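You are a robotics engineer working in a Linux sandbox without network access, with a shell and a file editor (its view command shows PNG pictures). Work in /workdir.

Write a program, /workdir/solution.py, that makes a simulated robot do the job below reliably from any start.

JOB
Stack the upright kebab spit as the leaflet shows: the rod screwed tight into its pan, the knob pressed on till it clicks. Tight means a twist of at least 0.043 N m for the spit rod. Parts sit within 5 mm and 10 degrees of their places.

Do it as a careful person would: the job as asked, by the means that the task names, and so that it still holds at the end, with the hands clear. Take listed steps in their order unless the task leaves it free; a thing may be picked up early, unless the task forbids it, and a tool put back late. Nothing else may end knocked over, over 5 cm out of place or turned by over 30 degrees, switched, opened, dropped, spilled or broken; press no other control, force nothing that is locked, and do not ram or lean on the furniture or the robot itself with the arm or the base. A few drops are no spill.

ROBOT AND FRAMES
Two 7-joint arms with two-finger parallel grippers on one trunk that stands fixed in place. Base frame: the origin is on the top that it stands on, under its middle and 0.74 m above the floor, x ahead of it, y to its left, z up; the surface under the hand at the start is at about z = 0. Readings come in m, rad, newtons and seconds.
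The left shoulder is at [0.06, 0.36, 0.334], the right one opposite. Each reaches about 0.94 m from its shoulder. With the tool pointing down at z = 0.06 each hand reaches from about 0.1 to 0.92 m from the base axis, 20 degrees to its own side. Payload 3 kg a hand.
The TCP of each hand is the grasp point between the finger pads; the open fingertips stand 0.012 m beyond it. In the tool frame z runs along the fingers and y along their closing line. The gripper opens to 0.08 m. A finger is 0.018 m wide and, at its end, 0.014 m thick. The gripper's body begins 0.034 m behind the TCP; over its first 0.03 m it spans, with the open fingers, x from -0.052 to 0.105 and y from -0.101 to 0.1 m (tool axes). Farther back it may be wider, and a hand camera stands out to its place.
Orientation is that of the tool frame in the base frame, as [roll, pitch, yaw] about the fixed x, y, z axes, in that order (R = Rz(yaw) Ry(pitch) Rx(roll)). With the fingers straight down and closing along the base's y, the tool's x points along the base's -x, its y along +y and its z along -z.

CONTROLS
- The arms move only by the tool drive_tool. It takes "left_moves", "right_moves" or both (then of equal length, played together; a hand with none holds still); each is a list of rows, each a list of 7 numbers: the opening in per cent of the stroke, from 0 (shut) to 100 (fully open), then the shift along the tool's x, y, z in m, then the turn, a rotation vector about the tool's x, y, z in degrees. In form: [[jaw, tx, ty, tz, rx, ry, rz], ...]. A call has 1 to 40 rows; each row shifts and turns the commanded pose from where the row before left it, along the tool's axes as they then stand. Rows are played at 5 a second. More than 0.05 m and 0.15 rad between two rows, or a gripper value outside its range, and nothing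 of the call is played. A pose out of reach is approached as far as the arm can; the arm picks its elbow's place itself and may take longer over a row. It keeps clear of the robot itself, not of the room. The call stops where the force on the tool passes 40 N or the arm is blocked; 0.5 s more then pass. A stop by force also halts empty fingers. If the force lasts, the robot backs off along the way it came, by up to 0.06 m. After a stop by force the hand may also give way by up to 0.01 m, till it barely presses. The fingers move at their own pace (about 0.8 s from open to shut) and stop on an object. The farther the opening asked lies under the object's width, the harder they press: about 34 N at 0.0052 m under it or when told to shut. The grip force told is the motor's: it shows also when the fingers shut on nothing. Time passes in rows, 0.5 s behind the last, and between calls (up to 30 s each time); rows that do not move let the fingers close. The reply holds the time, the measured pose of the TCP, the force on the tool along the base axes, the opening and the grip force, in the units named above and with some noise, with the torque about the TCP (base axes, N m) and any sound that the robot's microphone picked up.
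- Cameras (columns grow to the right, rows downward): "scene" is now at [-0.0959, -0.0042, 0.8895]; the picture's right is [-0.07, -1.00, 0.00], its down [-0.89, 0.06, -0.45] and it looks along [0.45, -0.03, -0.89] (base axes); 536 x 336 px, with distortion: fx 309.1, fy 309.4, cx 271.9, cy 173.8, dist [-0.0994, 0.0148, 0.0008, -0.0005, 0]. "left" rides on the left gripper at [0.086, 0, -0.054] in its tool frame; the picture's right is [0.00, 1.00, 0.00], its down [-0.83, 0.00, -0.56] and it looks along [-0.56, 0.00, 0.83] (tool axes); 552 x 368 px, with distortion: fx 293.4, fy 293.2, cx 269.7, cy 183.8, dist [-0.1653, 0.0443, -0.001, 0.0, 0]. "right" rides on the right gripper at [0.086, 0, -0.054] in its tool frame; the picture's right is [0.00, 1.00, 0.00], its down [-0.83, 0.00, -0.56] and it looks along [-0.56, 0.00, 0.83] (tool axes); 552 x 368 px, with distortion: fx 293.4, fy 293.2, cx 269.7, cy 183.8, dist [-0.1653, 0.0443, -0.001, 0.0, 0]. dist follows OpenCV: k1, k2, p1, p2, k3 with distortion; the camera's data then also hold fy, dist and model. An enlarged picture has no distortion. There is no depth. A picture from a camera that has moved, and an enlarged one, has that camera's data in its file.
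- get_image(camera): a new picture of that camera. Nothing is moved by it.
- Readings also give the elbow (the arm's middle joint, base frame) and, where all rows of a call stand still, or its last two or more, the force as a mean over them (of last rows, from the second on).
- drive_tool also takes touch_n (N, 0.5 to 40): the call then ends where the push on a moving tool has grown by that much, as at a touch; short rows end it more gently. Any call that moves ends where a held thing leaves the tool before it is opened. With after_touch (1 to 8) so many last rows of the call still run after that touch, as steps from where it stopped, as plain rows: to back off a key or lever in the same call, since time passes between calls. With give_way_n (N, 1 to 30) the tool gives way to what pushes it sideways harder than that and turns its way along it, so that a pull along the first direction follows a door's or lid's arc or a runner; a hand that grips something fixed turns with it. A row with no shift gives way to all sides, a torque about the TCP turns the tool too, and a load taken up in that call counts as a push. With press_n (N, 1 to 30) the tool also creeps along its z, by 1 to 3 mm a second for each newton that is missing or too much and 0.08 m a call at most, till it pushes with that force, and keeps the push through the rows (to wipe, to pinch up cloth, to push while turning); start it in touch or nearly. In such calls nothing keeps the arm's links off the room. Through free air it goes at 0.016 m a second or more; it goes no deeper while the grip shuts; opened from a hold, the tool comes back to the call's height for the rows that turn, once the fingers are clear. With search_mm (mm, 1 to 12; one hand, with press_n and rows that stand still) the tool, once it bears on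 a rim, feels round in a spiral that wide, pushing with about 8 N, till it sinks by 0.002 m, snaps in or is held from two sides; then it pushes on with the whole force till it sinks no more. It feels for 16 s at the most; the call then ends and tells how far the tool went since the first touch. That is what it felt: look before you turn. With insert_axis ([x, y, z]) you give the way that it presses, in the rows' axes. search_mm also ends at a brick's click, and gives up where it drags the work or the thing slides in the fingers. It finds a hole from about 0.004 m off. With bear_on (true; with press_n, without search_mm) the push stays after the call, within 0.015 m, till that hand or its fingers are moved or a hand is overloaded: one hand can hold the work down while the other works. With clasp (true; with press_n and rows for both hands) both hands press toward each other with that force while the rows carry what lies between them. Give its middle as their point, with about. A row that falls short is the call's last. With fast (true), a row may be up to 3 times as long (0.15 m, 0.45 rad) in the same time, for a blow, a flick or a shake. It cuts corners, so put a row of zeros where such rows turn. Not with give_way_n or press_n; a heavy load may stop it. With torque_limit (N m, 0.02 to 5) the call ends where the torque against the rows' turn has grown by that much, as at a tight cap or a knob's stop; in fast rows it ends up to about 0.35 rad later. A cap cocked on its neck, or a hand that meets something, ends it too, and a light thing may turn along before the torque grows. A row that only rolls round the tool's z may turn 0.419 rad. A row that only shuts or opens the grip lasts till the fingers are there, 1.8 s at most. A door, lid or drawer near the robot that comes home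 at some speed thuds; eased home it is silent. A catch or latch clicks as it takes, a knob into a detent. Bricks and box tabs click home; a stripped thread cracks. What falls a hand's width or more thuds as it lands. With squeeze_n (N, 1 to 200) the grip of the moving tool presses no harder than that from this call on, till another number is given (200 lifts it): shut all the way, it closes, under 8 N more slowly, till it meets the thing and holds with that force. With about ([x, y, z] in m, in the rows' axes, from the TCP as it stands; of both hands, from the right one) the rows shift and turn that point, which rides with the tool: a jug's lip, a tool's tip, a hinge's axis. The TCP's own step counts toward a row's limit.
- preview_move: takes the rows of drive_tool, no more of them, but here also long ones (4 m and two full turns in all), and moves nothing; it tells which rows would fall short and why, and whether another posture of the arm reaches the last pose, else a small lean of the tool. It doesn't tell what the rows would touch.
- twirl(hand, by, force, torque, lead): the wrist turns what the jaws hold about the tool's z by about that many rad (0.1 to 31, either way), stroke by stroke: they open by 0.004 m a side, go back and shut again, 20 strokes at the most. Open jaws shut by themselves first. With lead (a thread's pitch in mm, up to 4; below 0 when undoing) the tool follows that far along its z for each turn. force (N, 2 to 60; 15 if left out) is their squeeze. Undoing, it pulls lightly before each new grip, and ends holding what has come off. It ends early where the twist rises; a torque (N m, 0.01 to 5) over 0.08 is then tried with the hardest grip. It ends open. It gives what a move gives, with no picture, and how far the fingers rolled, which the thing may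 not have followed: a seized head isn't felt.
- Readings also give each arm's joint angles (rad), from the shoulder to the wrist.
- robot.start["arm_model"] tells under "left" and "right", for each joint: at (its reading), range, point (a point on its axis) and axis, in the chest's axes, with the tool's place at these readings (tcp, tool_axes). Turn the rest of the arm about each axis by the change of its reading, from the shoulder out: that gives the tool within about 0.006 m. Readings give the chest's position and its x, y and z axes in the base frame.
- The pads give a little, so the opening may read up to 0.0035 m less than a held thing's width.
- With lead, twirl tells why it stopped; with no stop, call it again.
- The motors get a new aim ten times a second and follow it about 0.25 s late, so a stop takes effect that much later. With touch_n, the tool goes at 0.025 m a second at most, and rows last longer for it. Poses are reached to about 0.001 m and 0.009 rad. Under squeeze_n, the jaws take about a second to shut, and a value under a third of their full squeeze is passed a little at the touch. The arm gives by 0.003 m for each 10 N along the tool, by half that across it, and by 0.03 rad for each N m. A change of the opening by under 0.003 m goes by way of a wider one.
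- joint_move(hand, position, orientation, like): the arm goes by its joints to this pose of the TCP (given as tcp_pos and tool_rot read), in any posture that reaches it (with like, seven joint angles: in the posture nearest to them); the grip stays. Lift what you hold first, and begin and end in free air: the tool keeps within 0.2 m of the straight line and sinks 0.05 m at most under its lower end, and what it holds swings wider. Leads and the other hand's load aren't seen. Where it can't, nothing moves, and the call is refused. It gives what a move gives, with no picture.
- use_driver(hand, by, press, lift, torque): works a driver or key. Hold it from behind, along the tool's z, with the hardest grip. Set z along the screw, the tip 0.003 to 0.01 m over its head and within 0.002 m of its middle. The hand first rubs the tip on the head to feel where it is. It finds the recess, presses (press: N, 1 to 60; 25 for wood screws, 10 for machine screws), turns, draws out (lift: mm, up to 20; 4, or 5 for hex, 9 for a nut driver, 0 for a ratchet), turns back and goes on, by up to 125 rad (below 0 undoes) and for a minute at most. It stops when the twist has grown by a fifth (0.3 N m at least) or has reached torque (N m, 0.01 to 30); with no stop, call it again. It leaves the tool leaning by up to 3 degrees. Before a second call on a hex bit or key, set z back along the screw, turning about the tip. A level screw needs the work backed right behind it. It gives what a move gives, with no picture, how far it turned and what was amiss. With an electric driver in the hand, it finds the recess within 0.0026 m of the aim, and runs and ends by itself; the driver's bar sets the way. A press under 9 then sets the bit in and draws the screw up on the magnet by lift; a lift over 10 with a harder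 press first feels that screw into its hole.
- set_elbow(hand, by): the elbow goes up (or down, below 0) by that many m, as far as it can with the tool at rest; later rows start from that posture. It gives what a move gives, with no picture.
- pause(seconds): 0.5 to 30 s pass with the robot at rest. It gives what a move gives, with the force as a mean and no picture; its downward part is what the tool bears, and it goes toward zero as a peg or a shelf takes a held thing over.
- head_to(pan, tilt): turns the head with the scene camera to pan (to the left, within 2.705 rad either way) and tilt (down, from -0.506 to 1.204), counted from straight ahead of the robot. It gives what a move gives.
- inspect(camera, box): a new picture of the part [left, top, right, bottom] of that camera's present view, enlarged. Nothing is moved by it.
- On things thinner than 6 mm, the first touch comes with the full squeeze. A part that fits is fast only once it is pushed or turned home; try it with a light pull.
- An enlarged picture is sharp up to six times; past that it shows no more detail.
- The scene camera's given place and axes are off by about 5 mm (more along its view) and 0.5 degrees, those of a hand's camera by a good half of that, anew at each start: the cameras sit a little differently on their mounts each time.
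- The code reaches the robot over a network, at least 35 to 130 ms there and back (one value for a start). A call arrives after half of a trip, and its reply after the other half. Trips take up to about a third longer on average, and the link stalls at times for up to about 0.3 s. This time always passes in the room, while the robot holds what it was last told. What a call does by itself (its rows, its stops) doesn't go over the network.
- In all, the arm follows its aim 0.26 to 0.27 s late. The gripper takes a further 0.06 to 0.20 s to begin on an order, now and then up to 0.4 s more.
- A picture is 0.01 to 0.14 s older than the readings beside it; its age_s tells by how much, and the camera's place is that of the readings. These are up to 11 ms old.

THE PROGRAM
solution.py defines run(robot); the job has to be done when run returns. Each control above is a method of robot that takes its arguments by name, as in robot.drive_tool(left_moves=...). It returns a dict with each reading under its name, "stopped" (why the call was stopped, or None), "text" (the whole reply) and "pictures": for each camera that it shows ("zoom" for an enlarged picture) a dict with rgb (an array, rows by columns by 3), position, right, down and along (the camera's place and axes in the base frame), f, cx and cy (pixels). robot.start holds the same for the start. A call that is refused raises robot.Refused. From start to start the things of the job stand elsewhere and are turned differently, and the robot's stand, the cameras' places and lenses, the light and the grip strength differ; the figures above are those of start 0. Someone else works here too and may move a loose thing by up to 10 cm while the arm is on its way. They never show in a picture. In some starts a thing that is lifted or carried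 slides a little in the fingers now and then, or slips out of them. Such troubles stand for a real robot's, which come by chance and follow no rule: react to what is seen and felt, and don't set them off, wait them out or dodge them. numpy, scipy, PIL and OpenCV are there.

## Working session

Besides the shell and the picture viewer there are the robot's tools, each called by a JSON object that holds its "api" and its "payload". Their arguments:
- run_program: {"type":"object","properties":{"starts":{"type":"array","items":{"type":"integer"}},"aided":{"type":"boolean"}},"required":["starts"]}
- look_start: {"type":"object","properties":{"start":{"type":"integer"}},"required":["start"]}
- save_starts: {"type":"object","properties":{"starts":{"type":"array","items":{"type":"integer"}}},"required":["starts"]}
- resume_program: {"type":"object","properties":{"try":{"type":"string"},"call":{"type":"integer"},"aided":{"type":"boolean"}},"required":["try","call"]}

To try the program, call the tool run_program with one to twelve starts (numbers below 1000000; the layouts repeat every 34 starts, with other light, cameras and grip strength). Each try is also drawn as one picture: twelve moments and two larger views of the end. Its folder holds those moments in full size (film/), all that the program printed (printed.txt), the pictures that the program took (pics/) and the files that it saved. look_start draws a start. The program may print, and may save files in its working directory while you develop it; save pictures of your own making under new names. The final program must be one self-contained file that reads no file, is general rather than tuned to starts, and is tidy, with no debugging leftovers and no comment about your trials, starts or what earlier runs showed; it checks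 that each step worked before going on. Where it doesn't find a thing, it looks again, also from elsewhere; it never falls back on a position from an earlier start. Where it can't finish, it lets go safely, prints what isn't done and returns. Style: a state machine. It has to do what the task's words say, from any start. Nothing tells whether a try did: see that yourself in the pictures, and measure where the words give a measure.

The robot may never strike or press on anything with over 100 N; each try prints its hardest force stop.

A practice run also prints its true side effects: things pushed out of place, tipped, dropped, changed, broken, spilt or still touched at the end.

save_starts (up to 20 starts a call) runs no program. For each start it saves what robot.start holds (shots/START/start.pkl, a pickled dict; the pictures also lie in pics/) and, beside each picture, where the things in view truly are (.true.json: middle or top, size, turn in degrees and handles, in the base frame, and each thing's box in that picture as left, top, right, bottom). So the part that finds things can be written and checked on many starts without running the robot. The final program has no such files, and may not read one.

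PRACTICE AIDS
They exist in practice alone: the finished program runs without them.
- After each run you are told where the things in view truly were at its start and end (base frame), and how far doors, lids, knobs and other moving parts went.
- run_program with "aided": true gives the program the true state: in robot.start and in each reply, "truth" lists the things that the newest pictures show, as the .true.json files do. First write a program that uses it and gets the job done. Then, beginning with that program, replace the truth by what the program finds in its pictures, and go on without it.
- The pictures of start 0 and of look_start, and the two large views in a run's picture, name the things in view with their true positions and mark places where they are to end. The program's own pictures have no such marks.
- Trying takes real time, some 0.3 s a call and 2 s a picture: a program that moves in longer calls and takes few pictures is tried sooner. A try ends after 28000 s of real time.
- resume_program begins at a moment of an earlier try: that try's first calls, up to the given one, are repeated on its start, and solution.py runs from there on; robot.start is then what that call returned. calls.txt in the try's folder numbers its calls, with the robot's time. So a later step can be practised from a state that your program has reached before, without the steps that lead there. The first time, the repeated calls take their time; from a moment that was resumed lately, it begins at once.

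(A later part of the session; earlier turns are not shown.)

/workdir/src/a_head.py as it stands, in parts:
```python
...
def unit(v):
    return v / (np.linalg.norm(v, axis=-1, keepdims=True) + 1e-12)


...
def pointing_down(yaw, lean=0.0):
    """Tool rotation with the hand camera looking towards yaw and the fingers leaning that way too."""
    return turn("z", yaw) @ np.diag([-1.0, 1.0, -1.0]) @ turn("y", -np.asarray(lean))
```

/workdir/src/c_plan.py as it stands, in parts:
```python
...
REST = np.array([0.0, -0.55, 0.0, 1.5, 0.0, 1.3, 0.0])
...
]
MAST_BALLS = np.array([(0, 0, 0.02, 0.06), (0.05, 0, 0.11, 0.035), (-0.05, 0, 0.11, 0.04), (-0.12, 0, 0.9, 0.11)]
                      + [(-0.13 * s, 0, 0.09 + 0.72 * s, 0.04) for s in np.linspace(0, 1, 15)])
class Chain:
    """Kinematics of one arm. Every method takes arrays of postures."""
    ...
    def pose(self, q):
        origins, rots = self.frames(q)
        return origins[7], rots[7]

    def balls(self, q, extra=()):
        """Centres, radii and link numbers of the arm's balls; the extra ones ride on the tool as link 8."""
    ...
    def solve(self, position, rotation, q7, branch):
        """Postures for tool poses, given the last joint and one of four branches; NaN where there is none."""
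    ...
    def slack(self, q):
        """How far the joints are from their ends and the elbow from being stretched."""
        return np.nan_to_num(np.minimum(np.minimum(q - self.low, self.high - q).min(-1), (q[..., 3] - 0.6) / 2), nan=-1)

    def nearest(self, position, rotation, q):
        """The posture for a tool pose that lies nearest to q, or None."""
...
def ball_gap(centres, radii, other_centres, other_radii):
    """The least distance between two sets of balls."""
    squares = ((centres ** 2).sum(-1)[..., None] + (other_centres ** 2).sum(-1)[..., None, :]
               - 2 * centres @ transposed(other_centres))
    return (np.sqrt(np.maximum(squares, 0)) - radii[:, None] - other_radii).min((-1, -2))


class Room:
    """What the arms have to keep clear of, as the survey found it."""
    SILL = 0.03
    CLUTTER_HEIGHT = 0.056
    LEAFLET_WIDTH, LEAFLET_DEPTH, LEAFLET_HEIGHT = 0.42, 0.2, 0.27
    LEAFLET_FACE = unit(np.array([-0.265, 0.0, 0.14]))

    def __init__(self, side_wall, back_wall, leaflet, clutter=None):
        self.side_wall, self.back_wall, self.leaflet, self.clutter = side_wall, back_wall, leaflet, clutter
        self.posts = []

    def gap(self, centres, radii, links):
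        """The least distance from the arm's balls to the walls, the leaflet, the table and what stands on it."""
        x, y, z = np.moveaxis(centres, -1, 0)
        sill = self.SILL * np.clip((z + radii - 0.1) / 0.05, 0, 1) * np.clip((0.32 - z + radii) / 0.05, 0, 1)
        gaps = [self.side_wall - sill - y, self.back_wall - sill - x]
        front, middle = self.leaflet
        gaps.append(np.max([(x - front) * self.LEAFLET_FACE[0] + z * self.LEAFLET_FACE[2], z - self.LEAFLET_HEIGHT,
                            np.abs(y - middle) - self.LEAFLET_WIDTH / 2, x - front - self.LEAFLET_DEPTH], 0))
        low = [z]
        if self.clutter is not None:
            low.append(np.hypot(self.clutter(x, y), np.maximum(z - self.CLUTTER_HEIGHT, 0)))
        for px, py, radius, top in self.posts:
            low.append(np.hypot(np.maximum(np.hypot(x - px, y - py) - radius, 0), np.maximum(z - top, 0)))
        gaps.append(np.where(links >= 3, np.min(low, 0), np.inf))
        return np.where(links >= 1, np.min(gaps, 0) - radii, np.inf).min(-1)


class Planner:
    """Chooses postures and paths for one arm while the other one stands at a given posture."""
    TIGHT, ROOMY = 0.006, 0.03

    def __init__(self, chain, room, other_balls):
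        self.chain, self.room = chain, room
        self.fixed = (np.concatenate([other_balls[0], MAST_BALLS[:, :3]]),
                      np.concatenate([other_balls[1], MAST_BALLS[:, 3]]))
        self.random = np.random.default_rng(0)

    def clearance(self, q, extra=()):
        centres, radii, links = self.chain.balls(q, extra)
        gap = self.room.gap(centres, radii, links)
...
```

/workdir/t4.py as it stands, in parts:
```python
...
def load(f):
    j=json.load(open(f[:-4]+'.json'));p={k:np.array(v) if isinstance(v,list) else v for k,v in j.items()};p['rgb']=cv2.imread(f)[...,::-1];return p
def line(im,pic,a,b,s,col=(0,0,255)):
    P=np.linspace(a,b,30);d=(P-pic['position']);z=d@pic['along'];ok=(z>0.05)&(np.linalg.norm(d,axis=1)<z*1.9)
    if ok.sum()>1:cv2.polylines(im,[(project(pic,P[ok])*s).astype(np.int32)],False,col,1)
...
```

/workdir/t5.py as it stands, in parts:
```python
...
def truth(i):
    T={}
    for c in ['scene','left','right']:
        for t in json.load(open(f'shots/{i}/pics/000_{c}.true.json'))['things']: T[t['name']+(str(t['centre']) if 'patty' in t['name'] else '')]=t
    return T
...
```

View /workdir/tmp/all.png

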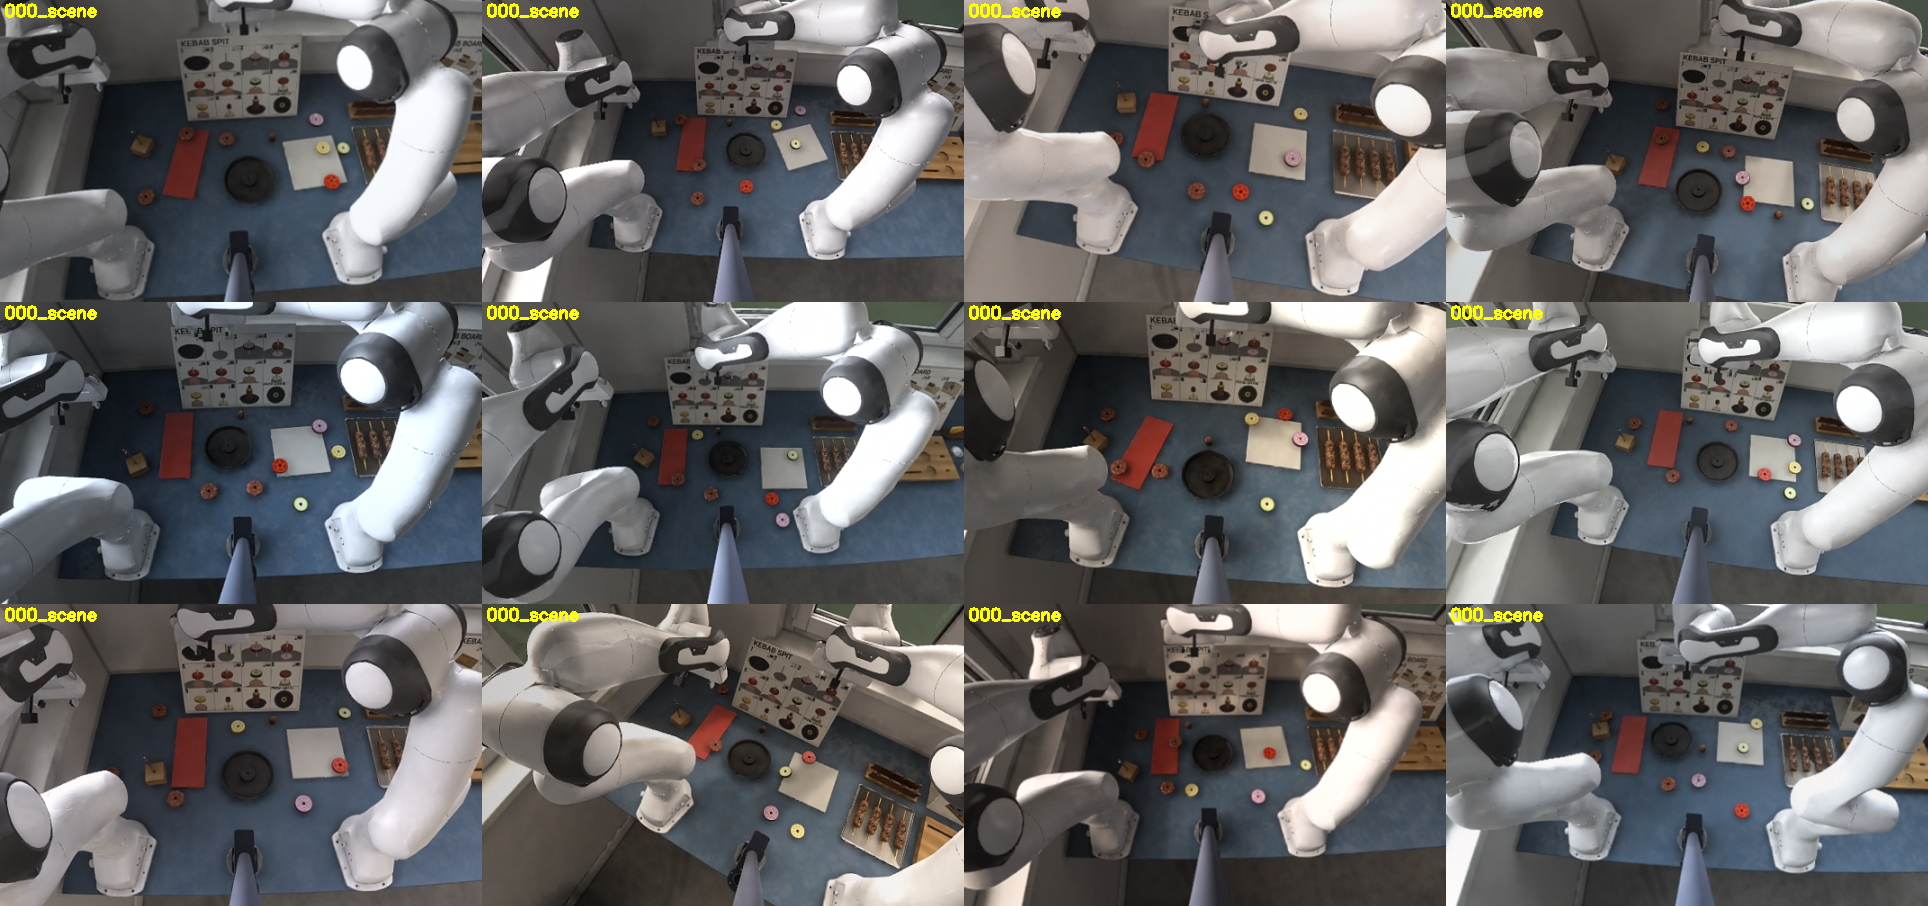

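View /workdir/tmp/005_start0.png

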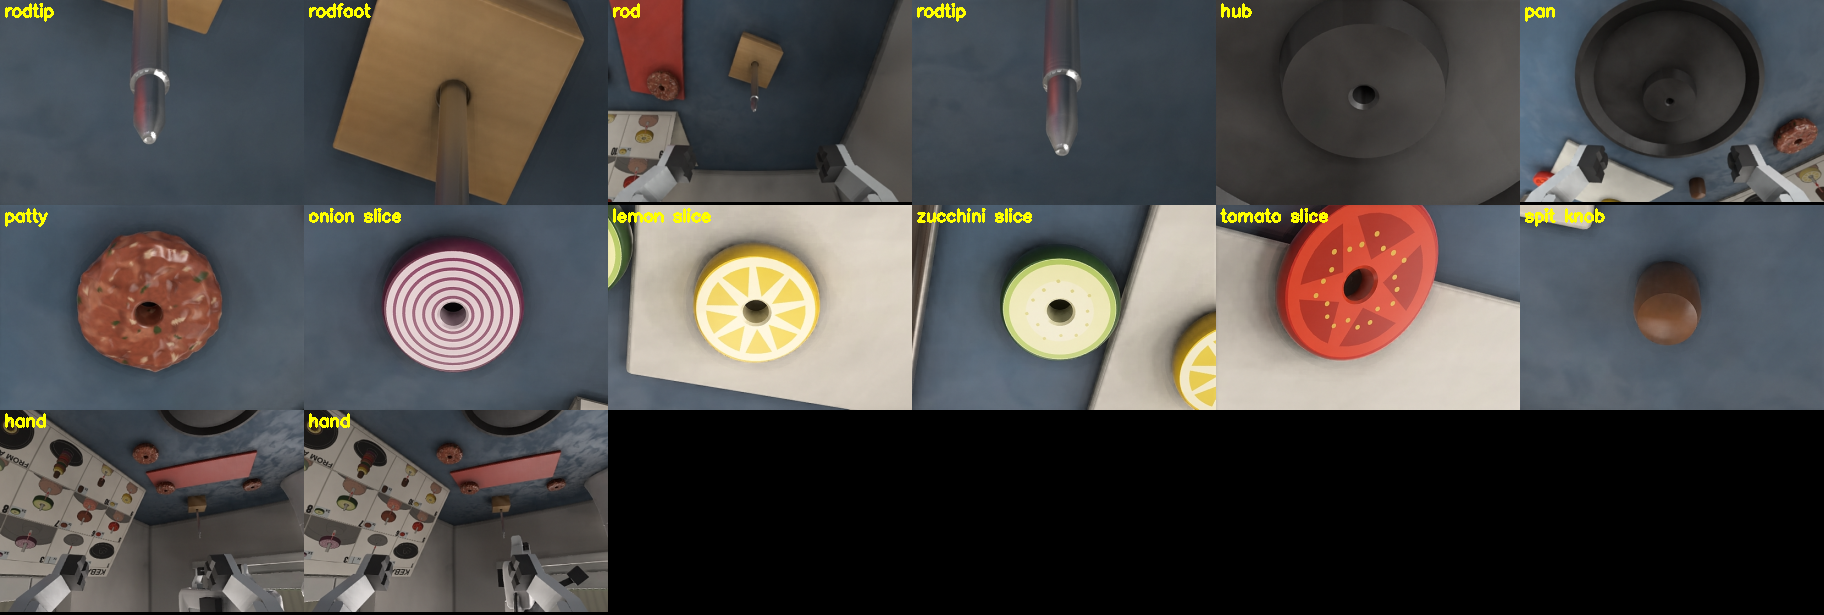

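View /workdir/tmp/011_start0.png

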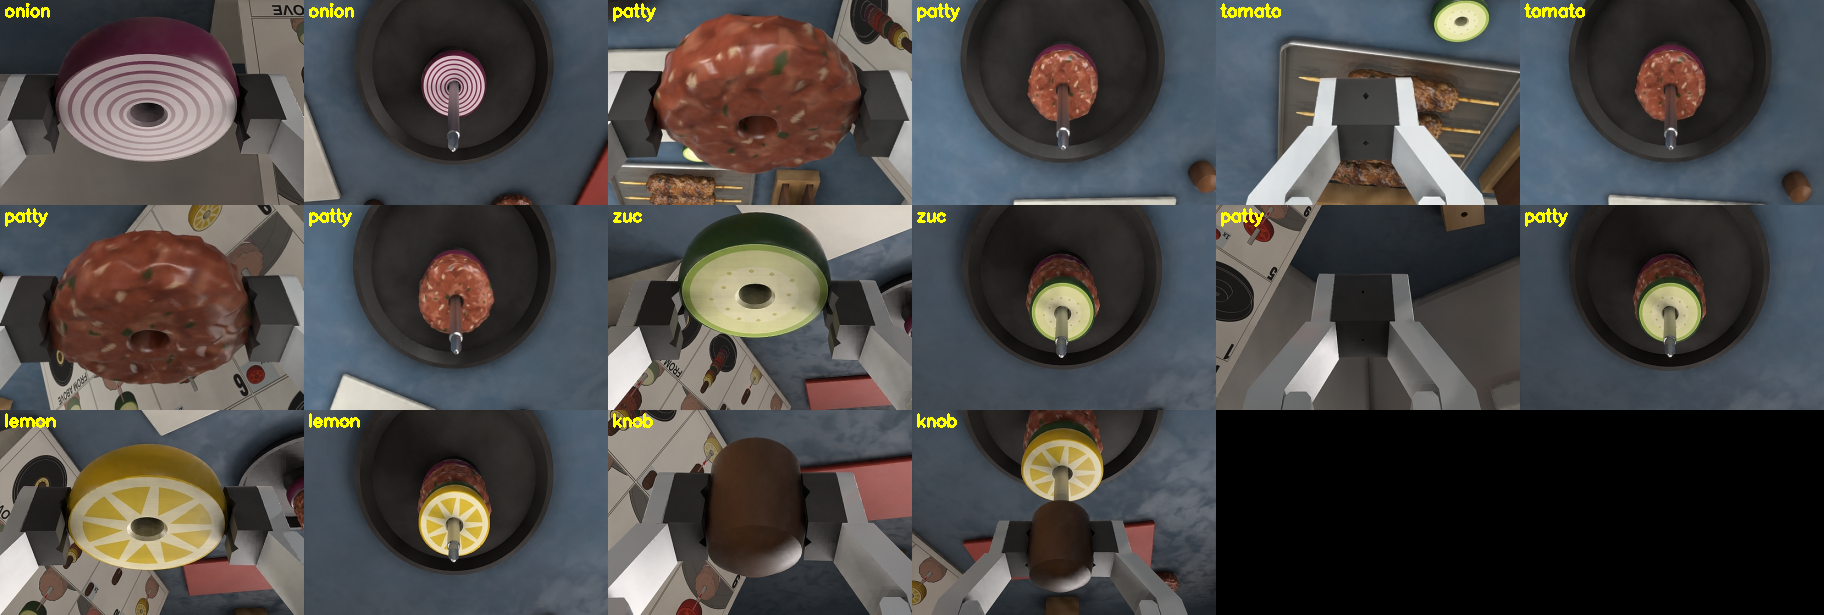

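```bash
cd /workdir && ls runs/011_start0 runs/011_start0/pics | head -30; cat runs/011_start0/pics/$(ls runs/011_start0/pics | grep json | sed -n 5p); echo; python3 - <<'E'
import pickle,json,numpy as np
exec(open('t5.py').read().split("if __name__")[0])
for i in range(20):
    d=pickle.load(open(f'shots/{i}/start.pkl','rb'));T=truth(i)
    print(i,np.array(d['left_tcp_pos']),np.array(d['right_tcp_pos']),'leaf',T['leaflet']['centre'],T['leaflet']['yaw'],'rodtilt',T.get('spit rod',{}).get('tilt'), {k:v['size'][0] for k,v in T.items() if 'onion' in k or 'lemon' in k or 'pan' in k}.values())
print(np.array(d['arm_model']['left']['range']).T)
ch=Chain(d['arm_model']['left'],d['chest position']);print(ch.pose(REST))
E
```

```text
runs/011_start0:
calls.txt
film
film.png
pics
printed.txt
shots.pkl
solution.py

runs/011_start0/pics:
070_zoom.json
070_zoom.png
077_zoom.json
077_zoom.png
089_zoom.json
089_zoom.png
096_zoom.json
096_zoom.png
108_zoom.json
108_zoom.png
115_zoom.json
115_zoom.png
126_zoom.json
126_zoom.png
134_zoom.json
134_zoom.png
145_zoom.json
145_zoom.png
152_zoom.json
152_zoom.png
{"position": [0.2582, -0.2415, 0.215], "right": [0.9853, 0.171, -0.0045], "down": [0.144, -0.8145, 0.562], "along": [0.0924, -0.5543, -0.8271], "f": 570.3, "cx": 275.3, "cy": -21.8, "age_s": 0.032}
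0 [0.46 0.43 0.29] [ 0.66 -0.05  0.31] leaf [0.619, -0.04, 0.133] -90.0 rodtilt 0 dict_values([0.175, 0.056, 0.05])
1 [0.38 0.42 0.26] [ 0.61 -0.04  0.28] leaf [0.619, -0.04, 0.133] -90.0 rodtilt 0 dict_values([0.175, 0.056, 0.05])
2 [0.42 0.52 0.26] [0.48 0.06 0.24] leaf [0.619, 0.06, 0.133] -90.0 rodtilt 0 dict_values([0.175, 0.056, 0.05])
3 [0.38 0.46 0.24] [ 0.62 -0.01  0.33] leaf [0.623, -0.01, 0.133] -89.0 rodtilt 0 dict_values([0.175, 0.056, 0.05])
4 [0.36 0.45 0.27] [0.56 0.07 0.34] leaf [0.619, 0.01, 0.133] -90.0 rodtilt 0 dict_values([0.175, 0.056, 0.05])
5 [0.35 0.44 0.34] [0.54 0.02 0.26] leaf [0.572, 0.035, 0.133] -91.0 rodtilt 0 dict_values([0.175, 0.056, 0.05])
6 [0.44 0.54 0.35] [0.54 0.04 0.31] leaf [0.619, 0.06, 0.133] -90.0 rodtilt 0 dict_values([0.175, 0.056, 0.05])
7 [0.41 0.41 0.3 ] [ 0.53 -0.    0.25] leaf [0.622, -0.068, 0.133] -91.0 rodtilt 0 dict_values([0.175, 0.056, 0.05])
8 [0.36 0.48 0.3 ] [0.55 0.08 0.28] leaf [0.624, -0.003, 0.133] -90.0 rodtilt 0 dict_values([0.175, 0.056, 0.05])
9 [0.38 0.41 0.28] [0.6  0.02 0.29] leaf [0.625, 0.16, 0.133] -91.0 rodtilt 0 dict_values([0.175, 0.056, 0.05])
10 [0.38 0.37 0.28] [0.57 0.04 0.33] leaf [0.619, -0.04, 0.133] -90.0 rodtilt 0 dict_values([0.175, 0.056, 0.05])
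11 [0.41 0.57 0.31] [0.54 0.05 0.26] leaf [0.624, 0.043, 0.133] -90.0 rodtilt 0 dict_values([0.175, 0.056, 0.05])
12 [0.37 0.48 0.25] [0.52 0.02 0.28] leaf [0.623, 0.09, 0.133] -90.0 rodtilt 0 dict_values([0.175, 0.056, 0.05])
13 [0.5  0.42 0.3 ] [ 0.56 -0.06  0.32] leaf [0.619, -0.04, 0.133] -90.0 rodtilt 0 dict_values([0.175, 0.056, 0.05])
14 [0.41 0.38 0.25] [ 0.61 -0.04  0.32] leaf [0.622, -0.031, 0.133] -90.0 rodtilt 0 dict_values([0.175, 0.056, 0.05])
15 [0.41 0.53 0.29] [0.58 0.02 0.26] leaf [0.619, 0.06, 0.133] -90.0 rodtilt 0 dict_values([0.175, 0.056, 0.05])
16 [0.36 0.54 0.3 ] [0.57 0.04 0.32] leaf [0.619, 0.01, 0.133] -90.0 rodtilt 0 dict_values([0.175, 0.056, 0.05])
17 [0.45 0.41 0.35] [ 0.64 -0.05  0.32] leaf [0.619, -0.04, 0.133] -90.0 rodtilt 0 dict_values([0.175, 0.056, 0.05])
18 [0.37 0.45 0.26] [0.58 0.11 0.33] leaf [0.619, -0.04, 0.133] -90.0 rodtilt 0 dict_values([0.175, 0.056, 0.05])
19 [0.35 0.44 0.3 ] [ 0.66 -0.02  0.27] leaf [0.625, -0.062, 0.133] -89.0 rodtilt 0 dict_values([0.175, 0.056, 0.05])
[[-2.86 -1.73 -2.86  0.1  -2.86 -0.58 -3.65]
 [ 2.86  1.73  2.86  3.04  2.86  3.12  2.08]]
(array([0.45, 0.36, 0.88]), array([[-0.63,  0.  ,  0.78],
       [ 0.  ,  1.  ,  0.  ],
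       [-0.78,  0.  , -0.63]]))
```

```bash
cd /workdir && rm -f src/k.py && python3 - <<'E'
s=open('src/c_plan.py').read()
a=s.index('class Room:')
s=s[:a]+'''class Room:
    """What the arms have to keep clear of. The defaults are the narrowest room, for use before the survey."""
    SILL = 0.03
    LEAFLET_DEPTH, LEAFLET_HEIGHT = 0.2, 0.27
    LEAFLET_FACE = unit(np.array([-0.265, 0.0, 0.14]))

    def __init__(self, side_wall=0.52, back_wall=0.7, leaflet_front=0.47, leaflet_sides=(-0.3, 0.4)):
        self.side_wall, self.back_wall = side_wall, back_wall
        self.leaflet_front, self.leaflet_sides = leaflet_front, leaflet_sides

    def to_leaflet(self, x, y, z):
        ahead = x - self.leaflet_front
        return np.max([ahead * self.LEAFLET_FACE[0] + z * self.LEAFLET_FACE[2], z - self.LEAFLET_HEIGHT,
                       self.leaflet_sides[0] - y, y - self.leaflet_sides[1], ahead - self.LEAFLET_DEPTH], 0)

    def gap(self, centres, radii, links, posts):
        """The least distance from the arm's balls to the walls, the leaflet, the table and the posts on it."""
        x, y, z = np.moveaxis(centres, -1, 0)
        sill = self.SILL * np.clip((z + radii - 0.1) / 0.05, 0, 1) * np.clip((0.32 - z + radii) / 0.05, 0, 1)
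        gaps = [self.side_wall - sill - y, self.back_wall - sill - x, self.to_leaflet(x, y, z),
                z - np.where(links >= 7, 0.026, 0.06)]
        for px, py, radius, top in posts:
            gaps.append(np.hypot(np.maximum(np.hypot(x - px, y - py) - radius, 0), np.maximum(z - top, 0)))
        return np.where(links >= 3, np.min(gaps, 0) - radii, np.inf).min(-1)


class Planner:
    """Chooses postures and paths for one arm among upright posts (x, y, radius, top) and the other arm's balls."""
    TIGHT, ROOMY = 0.006, 0.03

    def __init__(self, chain, room, posts, other_balls):
        self.chain, self.room, self.posts = chain, room, posts
        self.fixed = (np.concatenate([other_balls[0], MAST_BALLS[:, :3]]),
                      np.concatenate([other_balls[1], MAST_BALLS[:, 3]]))
        self.random = np.random.default_rng(0)

    def clearance(self, q, extra=()):
        centres, radii, links = self.chain.balls(q, extra)
        gap = self.room.gap(centres, radii, links, self.posts)
        moving = links >= 2
        gap = np.minimum(gap, ball_gap(centres[..., moving, :], radii[moving], *self.fixed) - 0.012)
        for outer, inner in ((links >= 6, links <= 2), (links == 5, links <= 1), (links >= 7, np.isin(links, (3, 4)))):
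            own = ball_gap(centres[..., outer, :], radii[outer], centres[..., inner, :], radii[inner])
            gap = np.minimum(gap, 2 * (own - 0.012))
        return gap

    def postures(self, positions, rotations, costs, near, extra=(), pull=0.25):
        """Yields (cost, pose number, posture) for the tool poses given, the best first, one posture for each pose."""
        q7 = np.arange(self.chain.low[6] + 0.1, self.chain.high[6] - 0.1, 0.1)
        q = self.chain.solve(positions[:, None, None], rotations[:, None, None], q7[:, None], np.arange(4))
        number = np.broadcast_to(np.arange(len(positions))[:, None, None], q.shape[:-1]).ravel()
        q = q.reshape(-1, 7)
        usable = self.chain.slack(q) > 0.06
        q, number = q[usable], number[usable]
        cost = (np.asarray(costs)[number] + 0.1 / self.chain.slack(q) + 0.35 * q[:, 4] ** 2 + 0.2 * q[:, 2] ** 2
                + pull * np.linalg.norm(q - near, axis=1))
        order = np.argsort(cost)
        seen = set()
        for batch in np.array_split(order, len(order) // 2500 + 1):
            if not len(batch):
                return
            gap = self.clearance(q[batch], extra)
            batch, gap = batch[gap > self.TIGHT], gap[gap > self.TIGHT]
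            total = cost[batch] + 0.02 / np.minimum(gap, 0.06)
            for i in np.argsort(total):
                if number[batch[i]] not in seen:
                    seen.add(number[batch[i]])
                    yield total[i], number[batch[i]], q[batch[i]]

    def follow(self, q, shift, extra=()):
        """The posture that a straight shift of the tool leads to from q, or None if the way is not clear."""
        position, rotation = self.chain.pose(q)
        steps = math.ceil(np.linalg.norm(shift) / 0.015)
        for i in range(1, steps + 1):
            after = self.chain.nearest(position + shift * i / steps, rotation, q)
            if after is None or np.abs(after - q).max() > 0.3 or self.clearance(after, extra) < self.TIGHT:
                return None
            q = after
        return q

    def path(self, start, goal, extra=()):
        """Postures that lead from start to goal in straight joint moves, or None. Grows a tree from either end."""
        ends = np.array([start, goal])
        end_gaps = self.clearance(ends, extra) - 0.004

        def advance(a, b):
            q = np.linspace(a, b, 2 + int(np.abs(b - a).max() / 0.04))
            needed = (end_gaps + 0.03 * np.linalg.norm(q[:, None] - ends, axis=-1)).min(-1)
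            blocked = np.flatnonzero(self.clearance(q, extra) < np.minimum(needed, self.ROOMY))
            return q[blocked[0] * 2 // 3] if len(blocked) else b

        def grow(tree, aim):
            route = min(tree, key=lambda r: np.abs(r[-1] - aim).sum())
            tree.append(route + [advance(route[-1], aim)])
            return tree[-1]

        if advance(start, goal) is goal:
            return self.in_legs([start, goal])
        trees, routes = ([[start]], [[goal]]), []
        for i in range(900):
            aim = self.random.dirichlet([1, 1, 0.5]) @ [start, goal, REST]
            aim = np.clip(aim + self.random.normal(0, 0.2 + i / 900, 7), self.chain.low + 0.1, self.chain.high - 0.1)
            aim[3] = max(aim[3], 0.8)
            one = grow(trees[i % 2], aim)
            other = grow(trees[1 - i % 2], one[-1])
            if other[-1] is one[-1]:
                route = (one + other[-2::-1])[::-1 if i % 2 else 1]
                short = [route.pop(0)]
                while route:
                    far = next(k for k in reversed(range(len(route))) if not k or advance(short[-1], route[k]) is route[k])
                    short.append(route[far])
                    route = route[far + 1:]
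                routes.append(short)
                if len(routes) >= 6:
                    break
        if not routes:
            return None
        return self.in_legs(min(routes, key=lambda r: (np.linalg.norm(np.diff(r, axis=0), axis=1) + 0.3).sum()))

    def in_legs(self, route):
        """Cuts a route into legs along which the tool stays near a straight line."""
        legs = []
        for a, b in zip(route, route[1:]):
            places = self.chain.pose(np.linspace(a, b, 9))[0]
            bow = np.linalg.norm(places - np.linspace(places[0], places[-1], 9), axis=1).max()
            sink = min(places[0, 2], places[-1, 2]) - places[:, 2].min()
            split = bow > 0.08 or sink > 0.02 or np.abs(b - a).max() > 2.0
            legs += self.in_legs([a, (a + b) / 2, b]) if split else [b]
        return legs
'''
s=s.replace('''MAST_BALLS = np''','''FINGER_BALLS = [(0, y, z, 0.014) for y in (-0.047, 0, 0.047) for z in (0, -0.022)]
MAST_BALLS = np''')
open('src/c_plan.py','w').write(s)
E
cat > t5.py <<'E'
import pickle,json,time,sys
for f in ['a_head','c_plan']: exec(open(f'src/{f}.py').read())
np.set_printoptions(precision=2,suppress=True,linewidth=170)
def truth(i):
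    T={}
    for c in ['scene','left','right']:
        for t in json.load(open(f'shots/{i}/pics/000_{c}.true.json'))['things']: T[t['name']+(str(t['centre']) if 'patty' in t['name'] else '')]=t
    return T
if __name__=='__main__':
  for i in range(20):
    d=pickle.load(open(f'shots/{i}/start.pkl','rb'));T=truth(i)
    ch={h:Chain(d['arm_model'][h],d['chest position']) for h in ('left','right')}
    lf=T['leaflet']['centre'];room=Room(max(0.53,lf[1]+0.55),0.73,lf[0]-0.0965,(lf[1]-.21,lf[1]+.21))
    hold=T['rod holder']['centre'];pan=T['spit drip pan']['centre']
    out=[]
    for h,o in (('right','left'),('left','right')):
        pl=Planner(ch[h],Room(),[],ch[o].balls(d[o+'_joint angles'] if h=='right' else REST)[:2]);q=np.array(d[h+'_joint angles'])
        p=pl.path(q,REST,FINGER_BALLS);out.append(f'{h[0]}park{p and len(p)}({pl.clearance(q,FINGER_BALLS):.2f})')
    for n,t in T.items():
        if not any(k in n for k in('slice','patty','spit rod','knob')):continue
        posts=[(*hold[:2],0.04,0.04)]+([] if 'rod' in n else [(*pan[:2],0.03,0.15)])
        pl={h:Planner(ch[h],room,posts,ch[o].balls(REST)[:2]) for h,o in (('left','right'),('right','left'))}
        p=np.array([*t['centre'][:2],0.118 if 'rod' in n else t['foot_top_z'][0]+0.014])
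        yaw,lean=[a.ravel() for a in np.meshgrid(np.radians(np.arange(0,360,10)),np.radians([0,-12,12,-24,24,-36,36]))]
        R=pointing_down(yaw,lean);res=[];t0=time.time()
        for h in ch:
            for c,k,q in pl[h].postures(np.tile(p,(len(R),1)),R,5*np.abs(lean),np.array([0,0,0,2.2,0,1,0])):
                top=pl[h].follow(q,np.array([0,0,0.07]))
                if top is not None: res.append((c,h,np.degrees(yaw[k]),np.degrees(lean[k]),q,pl[h].clearance(q),top));break
        t1=time.time()
        if not res: out.append(n[:8]+' NONE');continue
        c,h,y,l,q,g,top=min(res,key=lambda r:r[0])
        path=pl[h].path(REST,top,FINGER_BALLS)
        if c>2.5 or path is None or time.time()-t1>0.5: out.append(f'{n[:8]}{p[:2]} {h[0]} c{c:.1f} l{l:.0f} g{g:.3f} path{path and len(path)} {time.time()-t1:.1f}s')
    print(i,*out,sep=' | ')
E
python3 t5.py
```

```text
0 | rpark2(-0.05) | lpark2(-0.02) | kefta pa[0.22 0.3 ] r c3.1 l0 g0.013 path2 0.0s | zucchini[ 0.36 -0.4 ] r c2.8 l-12 g0.020 path2 0.0s
1 | rpark2(-0.00) | lpark2(-0.01) | tomato s[ 0.18 -0.06] l c1.6 l0 g0.021 path3 0.7s
2 | rpark2(0.08) | lpark2(-0.12) | kefta pa[0.29 0.41] r c3.5 l-12 g0.020 path3 0.2s
3 | rpark2(-0.01) | lpark2(-0.08) | kefta pa[0.62 0.28] l c4.8 l-24 g0.011 path4 1.3s
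4 | rpark2(0.05) | lpark2(-0.06) | zucchini[ 0.13 -0.19] l c2.7 l-12 g0.020 path3 0.0s
5 | rpark2(0.04) | lpark1(-0.03) | onion sl[ 0.03 -0.22] l c4.5 l12 g0.007 path4 0.8s | kefta pa[0.14 0.06] r c3.8 l-12 g0.009 path2 0.0s | tomato s[ 0.12 -0.18] l c2.7 l-12 g0.020 path3 0.0s
6 | rpark2(0.06) | lpark2(-0.12) | kefta pa[0.23 0.33] r c3.2 l-12 g0.020 path2 0.0s | spit rod[0.31 0.43] r c3.0 l12 g0.041 path2 0.0s
7 | rpark2(0.04) | lpark2(-0.01) | zucchini[ 0.2  -0.34] l c4.5 l12 g0.007 path2 0.0s
8 | rpark2(0.04) | lpark2(-0.07) | kefta pa[0.28 0.44] r c5.5 l-24 g0.011 path3 0.3s
9 | rpark2(0.00) | lpark2(-0.01) | kefta pa[0.59 0.45] l c4.0 l0 g0.006 path4 1.2s
10 | rpark2(0.04) | lpark2(0.02) | onion sl[ 0.14 -0.19] l c2.7 l-12 g0.020 path3 0.0s | zucchini[ 0.27 -0.41] l c3.3 l-12 g0.020 path3 0.1s
11 | rpark2(0.04) | lpark2(-0.16) | kefta pa[0.29 0.41] r c3.6 l-12 g0.020 path3 0.1s
12 | rpark2(0.06) | lpark2(-0.09) | onion sl NONE | kefta pa[0.1 0.1] r c3.9 l-12 g0.011 path3 0.2s | spit rod[0.25 0.39] r c3.0 l12 g0.025 path2 0.0s
13 | rpark2(0.05) | lpark2(-0.02) | tomato s[ 0.15 -0.22] l c3.3 l-12 g0.013 path2 0.0s
14 | rpark2(0.00) | lpark2(0.01)
15 | rpark2(0.01) | lpark2(-0.12) | zucchini[ 0.15 -0.21] l c2.7 l-12 g0.020 path2 0.0s | lemon sl[ 0.13 -0.09] l c2.9 l-12 g0.017 path3 0.0s | spit rod[0.3  0.42] r c2.7 l12 g0.038 path2 0.0s
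16 | rpark2(0.04) | lpark2(-0.13) | kefta pa[0.29 0.4 ] r c3.1 l0 g0.021 path2 0.0s | kefta pa[0.58 0.35] l c1.3 l0 g0.021 path3 0.8s | kefta pa[0.41 0.46] l c4.8 l12 g0.007 path4 0.4s
17 | rpark2(-0.03) | lpark1(-0.01) | lemon sl[ 0.18 -0.29] l c4.4 l12 g0.007 path2 0.0s
18 | rpark2(0.03) | lpark2(-0.05) | tomato s[ 0.09 -0.11] l c2.8 l0 g0.010 path4 0.0s | kefta pa[0.13 0.21] r c3.0 l-12 g0.015 path3 0.1s
19 | rpark2(-0.05) | lpark2(-0.05)
```

```bash
cd /workdir && df -h . | tail -1 && cat runs/011_start0/calls.txt | tail -12 | cut -c1-200 && tail -25 runs/011_start0/printed.txt | cut -c1-330 && cat ex6.py | head -50
```

```text
/dev/vda        252G  1.5G   80G   2% /
178 417.2 s drive_tool
179 418.6 s drive_tool
180 420.0 s drive_tool
181 421.4 s drive_tool
182 422.9 s drive_tool
183 424.2 s drive_tool
184 425.7 s drive_tool
185 427.1 s drive_tool
186 428.5 s drive_tool
187 429.9 s drive_tool
188 431.3 s drive_tool
189 431.3 s inspect
move right [ 0.367 -0.321  0.22 ] -> [ 0.3663 -0.3234  0.2198] None
move right [ 0.2638 -0.0448  0.22  ] -> [ 0.264  -0.04    0.2193] None
move right [ 0.2638 -0.0448  0.128 ] -> [ 0.2642 -0.0472  0.1418] stopped in row 9 (right hand): the force on the tool changed by as much as was asked; the commanded pose now lies on the row's line, as far along as the tool got
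lemon down t 388.6 p [0.2642, -0.0472, 0.1418] rot [-3.136, 0.002, -1.94] F [-0.5, 1.0, 1.0] T [-0.01, 0.02, 0.01] w 0.0494 g 13.0 stopped in row 9 (right hand): the force on the tool changed by as much as was asked; the commanded pose now lies on the row's line, as far along as the tool got ['the left upper arm leant on somethi
lemon open t 389.8 p [0.2641, -0.0473, 0.1416] rot [-3.136, 0.0, -1.94] F [-0.1, -0.6, 0.9] T [0.0, -0.02, -0.02] w 0.0802 g 0.0 None ['the left upper arm leant on something, up to 33 N', 'hardest press of base, trunk or arm so far: 58 N', 'stops so far: 10, the hardest at 40 N']
move right [ 0.5  -0.45  0.5 ] -> [ 0.4978 -0.4497  0.5003] None
move right [ 0.36  -0.142  0.32 ] -> [ 0.3575 -0.1439  0.3198] None
knob shut t 404.5 p [0.4227, -0.1405, 0.0181] rot [3.138, -0.002, -1.943] F [0.9, -0.1, 0.7] T [0.0, -0.01, 0.01] w 0.0262 g 34.1 None ['the left upper arm leant on something, up to 32 N', 'hardest press of base, trunk or arm so far: 58 N', 'stops so far: 10, the hardest at 40 N']
move right [ 0.2638 -0.0448  0.175 ] -> [ 0.2655 -0.0436  0.1757] None
move right [ 0.2638 -0.0448  0.13  ] -> [ 0.2643 -0.0434  0.1482] stopped in row 11 (right hand): the force on the tool changed by as much as was asked; the commanded pose now lies on the row's line, as far along as the tool got
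knob down t 413.0 p [0.2643, -0.0434, 0.1482] rot [-3.14, 0.002, -1.941] F [-0.1, -1.0, -1.4] T [0.03, 0.05, 0.05] w 0.0261 g 33.8 stopped in row 11 (right hand): the force on the tool changed by as much as was asked; the commanded pose now lies on the row's line, as far along as the tool got ['the left upper arm leant on someth
press t 414.4 p [0.2643, -0.0433, 0.1482] rot [-3.138, 0.002, -1.941] F [0.9, -0.8, 0.0] T [0.03, 0.0, 0.0] w 0.0261 g 34.0 None ['the left upper arm leant on something, up to 32 N', 'hardest press of base, trunk or arm so far: 58 N', 'stops so far: 10, the hardest at 40 N']
press t 415.8 p [0.2644, -0.0433, 0.1482] rot [-3.136, 0.002, -1.941] F [-0.2, -0.5, 3.3] T [0.0, 0.02, -0.03] w 0.0261 g 33.5 None ['the left upper arm leant on something, up to 32 N', 'hardest press of base, trunk or arm so far: 58 N', 'stops so far: 10, the hardest at 40 N']
press t 417.2 p [0.2645, -0.0432, 0.1482] rot [-3.136, 0.0, -1.941] F [-1.3, -1.8, 6.7] T [-0.07, 0.0, 0.06] w 0.0261 g 34.3 None ['the left upper arm leant on something, up to 32 N', 'hardest press of base, trunk or arm so far: 58 N', 'stops so far: 10, the hardest at 40 N']
press t 418.6 p [0.2645, -0.0431, 0.1481] rot [-3.138, 0.0, -1.941] F [-2.4, -2.2, 8.9] T [-0.08, 0.01, 0.0] w 0.0259 g 33.9 None ['the left upper arm leant on something, up to 32 N', 'hardest press of base, trunk or arm so far: 58 N', 'stops so far: 10, the hardest at 40 N']
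press t 420.0 p [0.2645, -0.043, 0.1481] rot [-3.138, 0.002, -1.941] F [-1.9, -4.8, 11.5] T [-0.02, 0.08, 0.05] w 0.0259 g 33.8 None ['the left upper arm leant on something, up to 32 N', 'hardest press of base, trunk or arm so far: 58 N', 'stops so far: 10, the hardest at 40 N']
press t 421.4 p [0.2647, -0.0427, 0.1479] rot [-3.14, 0.004, -1.941] F [-2.6, -4.6, 12.7] T [-0.01, 0.07, 0.07] w 0.0258 g 34.2 None ['the left upper arm leant on something, up to 32 N', 'hardest press of base, trunk or arm so far: 58 N', 'stops so far: 10, the hardest at 40 N']
press t 422.9 p [0.2647, -0.0427, 0.1478] rot [-3.14, 0.004, -1.941] F [-1.4, -4.8, 13.4] T [-0.02, 0.09, 0.04] w 0.0258 g 34.1 None ['the left upper arm leant on something, up to 32 N', 'hardest press of base, trunk or arm so far: 58 N', 'stops so far: 10, the hardest at 40 N']
press t 424.2 p [0.2646, -0.0426, 0.1477] rot [-3.138, 0.005, -1.941] F [-1.0, -2.6, 15.7] T [0.04, 0.01, 0.02] w 0.0252 g 34.2 None ['the left upper arm leant on something, up to 32 N', 'hardest press of base, trunk or arm so far: 58 N', 'stops so far: 10, the hardest at 40 N']
press t 425.7 p [0.2648, -0.0422, 0.1474] rot [-3.138, 0.007, -1.941] F [-0.3, -2.9, 17.7] T [-0.02, 0.03, 0.08] w 0.0255 g 34.3 None ['the left upper arm leant on something, up to 32 N', 'hardest press of base, trunk or arm so far: 58 N', 'stops so far: 10, the hardest at 40 N']
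press t 427.1 p [0.265, -0.042, 0.1459] rot [-3.14, 0.004, -1.941] F [-3.3, -5.1, 17.8] T [-0.06, 0.09, 0.02] w 0.0255 g 34.1 None ['the left upper arm leant on something, up to 32 N', 'hardest press of base, trunk or arm so far: 58 N', 'stops so far: 10, the hardest at 40 N']
press t 428.5 p [0.265, -0.042, 0.1459] rot [-3.136, 0.005, -1.943] F [-1.8, -4.4, 21.9] T [-0.1, 0.07, 0.01] w 0.0255 g 34.2 None ['the left upper arm leant on something, up to 32 N', 'hardest press of base, trunk or arm so far: 58 N', 'stops so far: 10, the hardest at 40 N']
press t 429.9 p [0.265, -0.0419, 0.1458] rot [-3.136, 0.005, -1.943] F [-1.3, -3.7, 21.6] T [-0.09, 0.11, 0.02] w 0.0255 g 33.7 None ['the left upper arm leant on something, up to 32 N', 'hardest press of base, trunk or arm so far: 58 N', 'stops so far: 10, the hardest at 40 N']
press t 431.3 p [0.265, -0.0419, 0.1458] rot [-3.136, 0.005, -1.943] F [-2.8, -6.4, 26.7] T [-0.11, 0.06, 0.0] w 0.0255 g 33.5 None ['the left upper arm leant on something, up to 32 N', 'hardest press of base, trunk or arm so far: 58 N', 'stops so far: 10, the hardest at 40 N']
[{'name': 'spit knob', 'centre': [0.264, -0.044, 0.145], 'size': [0.027, 0.026, 0.03], 'yaw': -39.0, 'tilt': 0, 'foot_top_z': [0.13, 0.16]}]
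def run(robot):
    b=Bot(robot);L='left';R='right';b.jaw[L]=40
    b.cams=pickle.load(open('/workdir/shots/0/start.pkl','rb'))['pictures']
    rod=np.array([0.2638,-0.0448,0.147])
    b.move(L,[*rod[:2],0.28],None)
    park={L:[0.5,0.40,0.5],R:[0.5,-0.45,0.5]}
    b.move(L,park[L],down(0));b.move(R,park[R],down(0))
    parts=[('onion',R,[0.494,-0.321],0,0.014,0),('patty',L,[0.428,0.024],0,0.018,-1.5),('tomato',L,[0.236,-0.327],0.008,0.012,-1.4),('patty',L,[0.456,0.171],0.008,0.018,-1.0),('zuc',R,[0.365,-0.398],0,0.013,1.2),('patty',R,[0.222,0.302],0,0.018,1.4),('lemon',R,[0.367,-0.321],0.008,0.012,1.2)]
    top=0.02
    for n,h,xy,z0,t,yaw in parts:
        b.jaw[h]=100
        b.move(h,[0.36,xy[1],0.32],down(yaw))
        b.move(h,[*xy,0.1],down(yaw));b.call('pause',seconds=0.5)
        r=b.move(h,[*xy,z0+0.014],down(yaw),step=0.015);b.call('pause',seconds=0.5)
        off=np.array([*xy,z0])-b.pose(h)[0]
        r=b.grip(h,0,squeeze_n=15);b.say(h,n+' shut',r)
        b.move(h,[*xy,0.22],down(yaw))
        b.zoom(h,b.pose(h)[0]+[0,0,t-0.014],0.035,n)
        b.move(h,[*rod[:2],0.22],down(yaw))
        b.move(h,[*rod[:2],0.175],down(yaw));b.call('pause',seconds=0.5)
        zt=max(0.147-0.030,top+0.014+0.001)
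        r=b.move(h,[*rod[:2],zt],down(yaw),step=0.005,touch_n=4);b.say(h,n+' down',r)
        r=b.grip(h,100);b.say(h,n+' open',r)
        b.move(h,[*rod[:2],0.25],down(yaw))
        b.zoom(h,[*rod[:2],0.08],0.07,n)
        top+=t
        b.move(h,[0.36,-0.045,0.32],down(yaw))
        b.move(h,park[h],down(0))
    h=R;xy=[0.423,-0.142];yaw=1.2
    b.jaw[h]=70
    b.move(h,[0.36,xy[1],0.32],down(yaw))
    b.move(h,[*xy,0.1],down(yaw));b.call('pause',seconds=0.5)
    b.move(h,[*xy,0.018],down(yaw),step=0.015)
    r=b.grip(h,0,squeeze_n=200);b.say(h,'knob shut',r)
    b.move(h,[*xy,0.22],down(yaw))
    b.zoom(h,b.pose(h)[0],0.03,'knob')
    b.move(h,[*rod[:2],0.22],down(yaw))
    b.move(h,[*rod[:2],0.175],down(yaw));b.call('pause',seconds=0.5)
    r=b.move(h,[*rod[:2],0.13],down(yaw),step=0.003,touch_n=4);b.say(h,'knob down',r)
    for i in range(14):
        r=b.drive(h,[[0,0,0,0.001,0,0,0]]+[[0]*7]*3);b.say(h,'press',r)
        if abs(r[h+'_force'][2])>25: break
    b.zoom(h,[*rod[:2],0.13],0.05,'knob')
    print(b.truth['spit knob'])
    b.dump()
```

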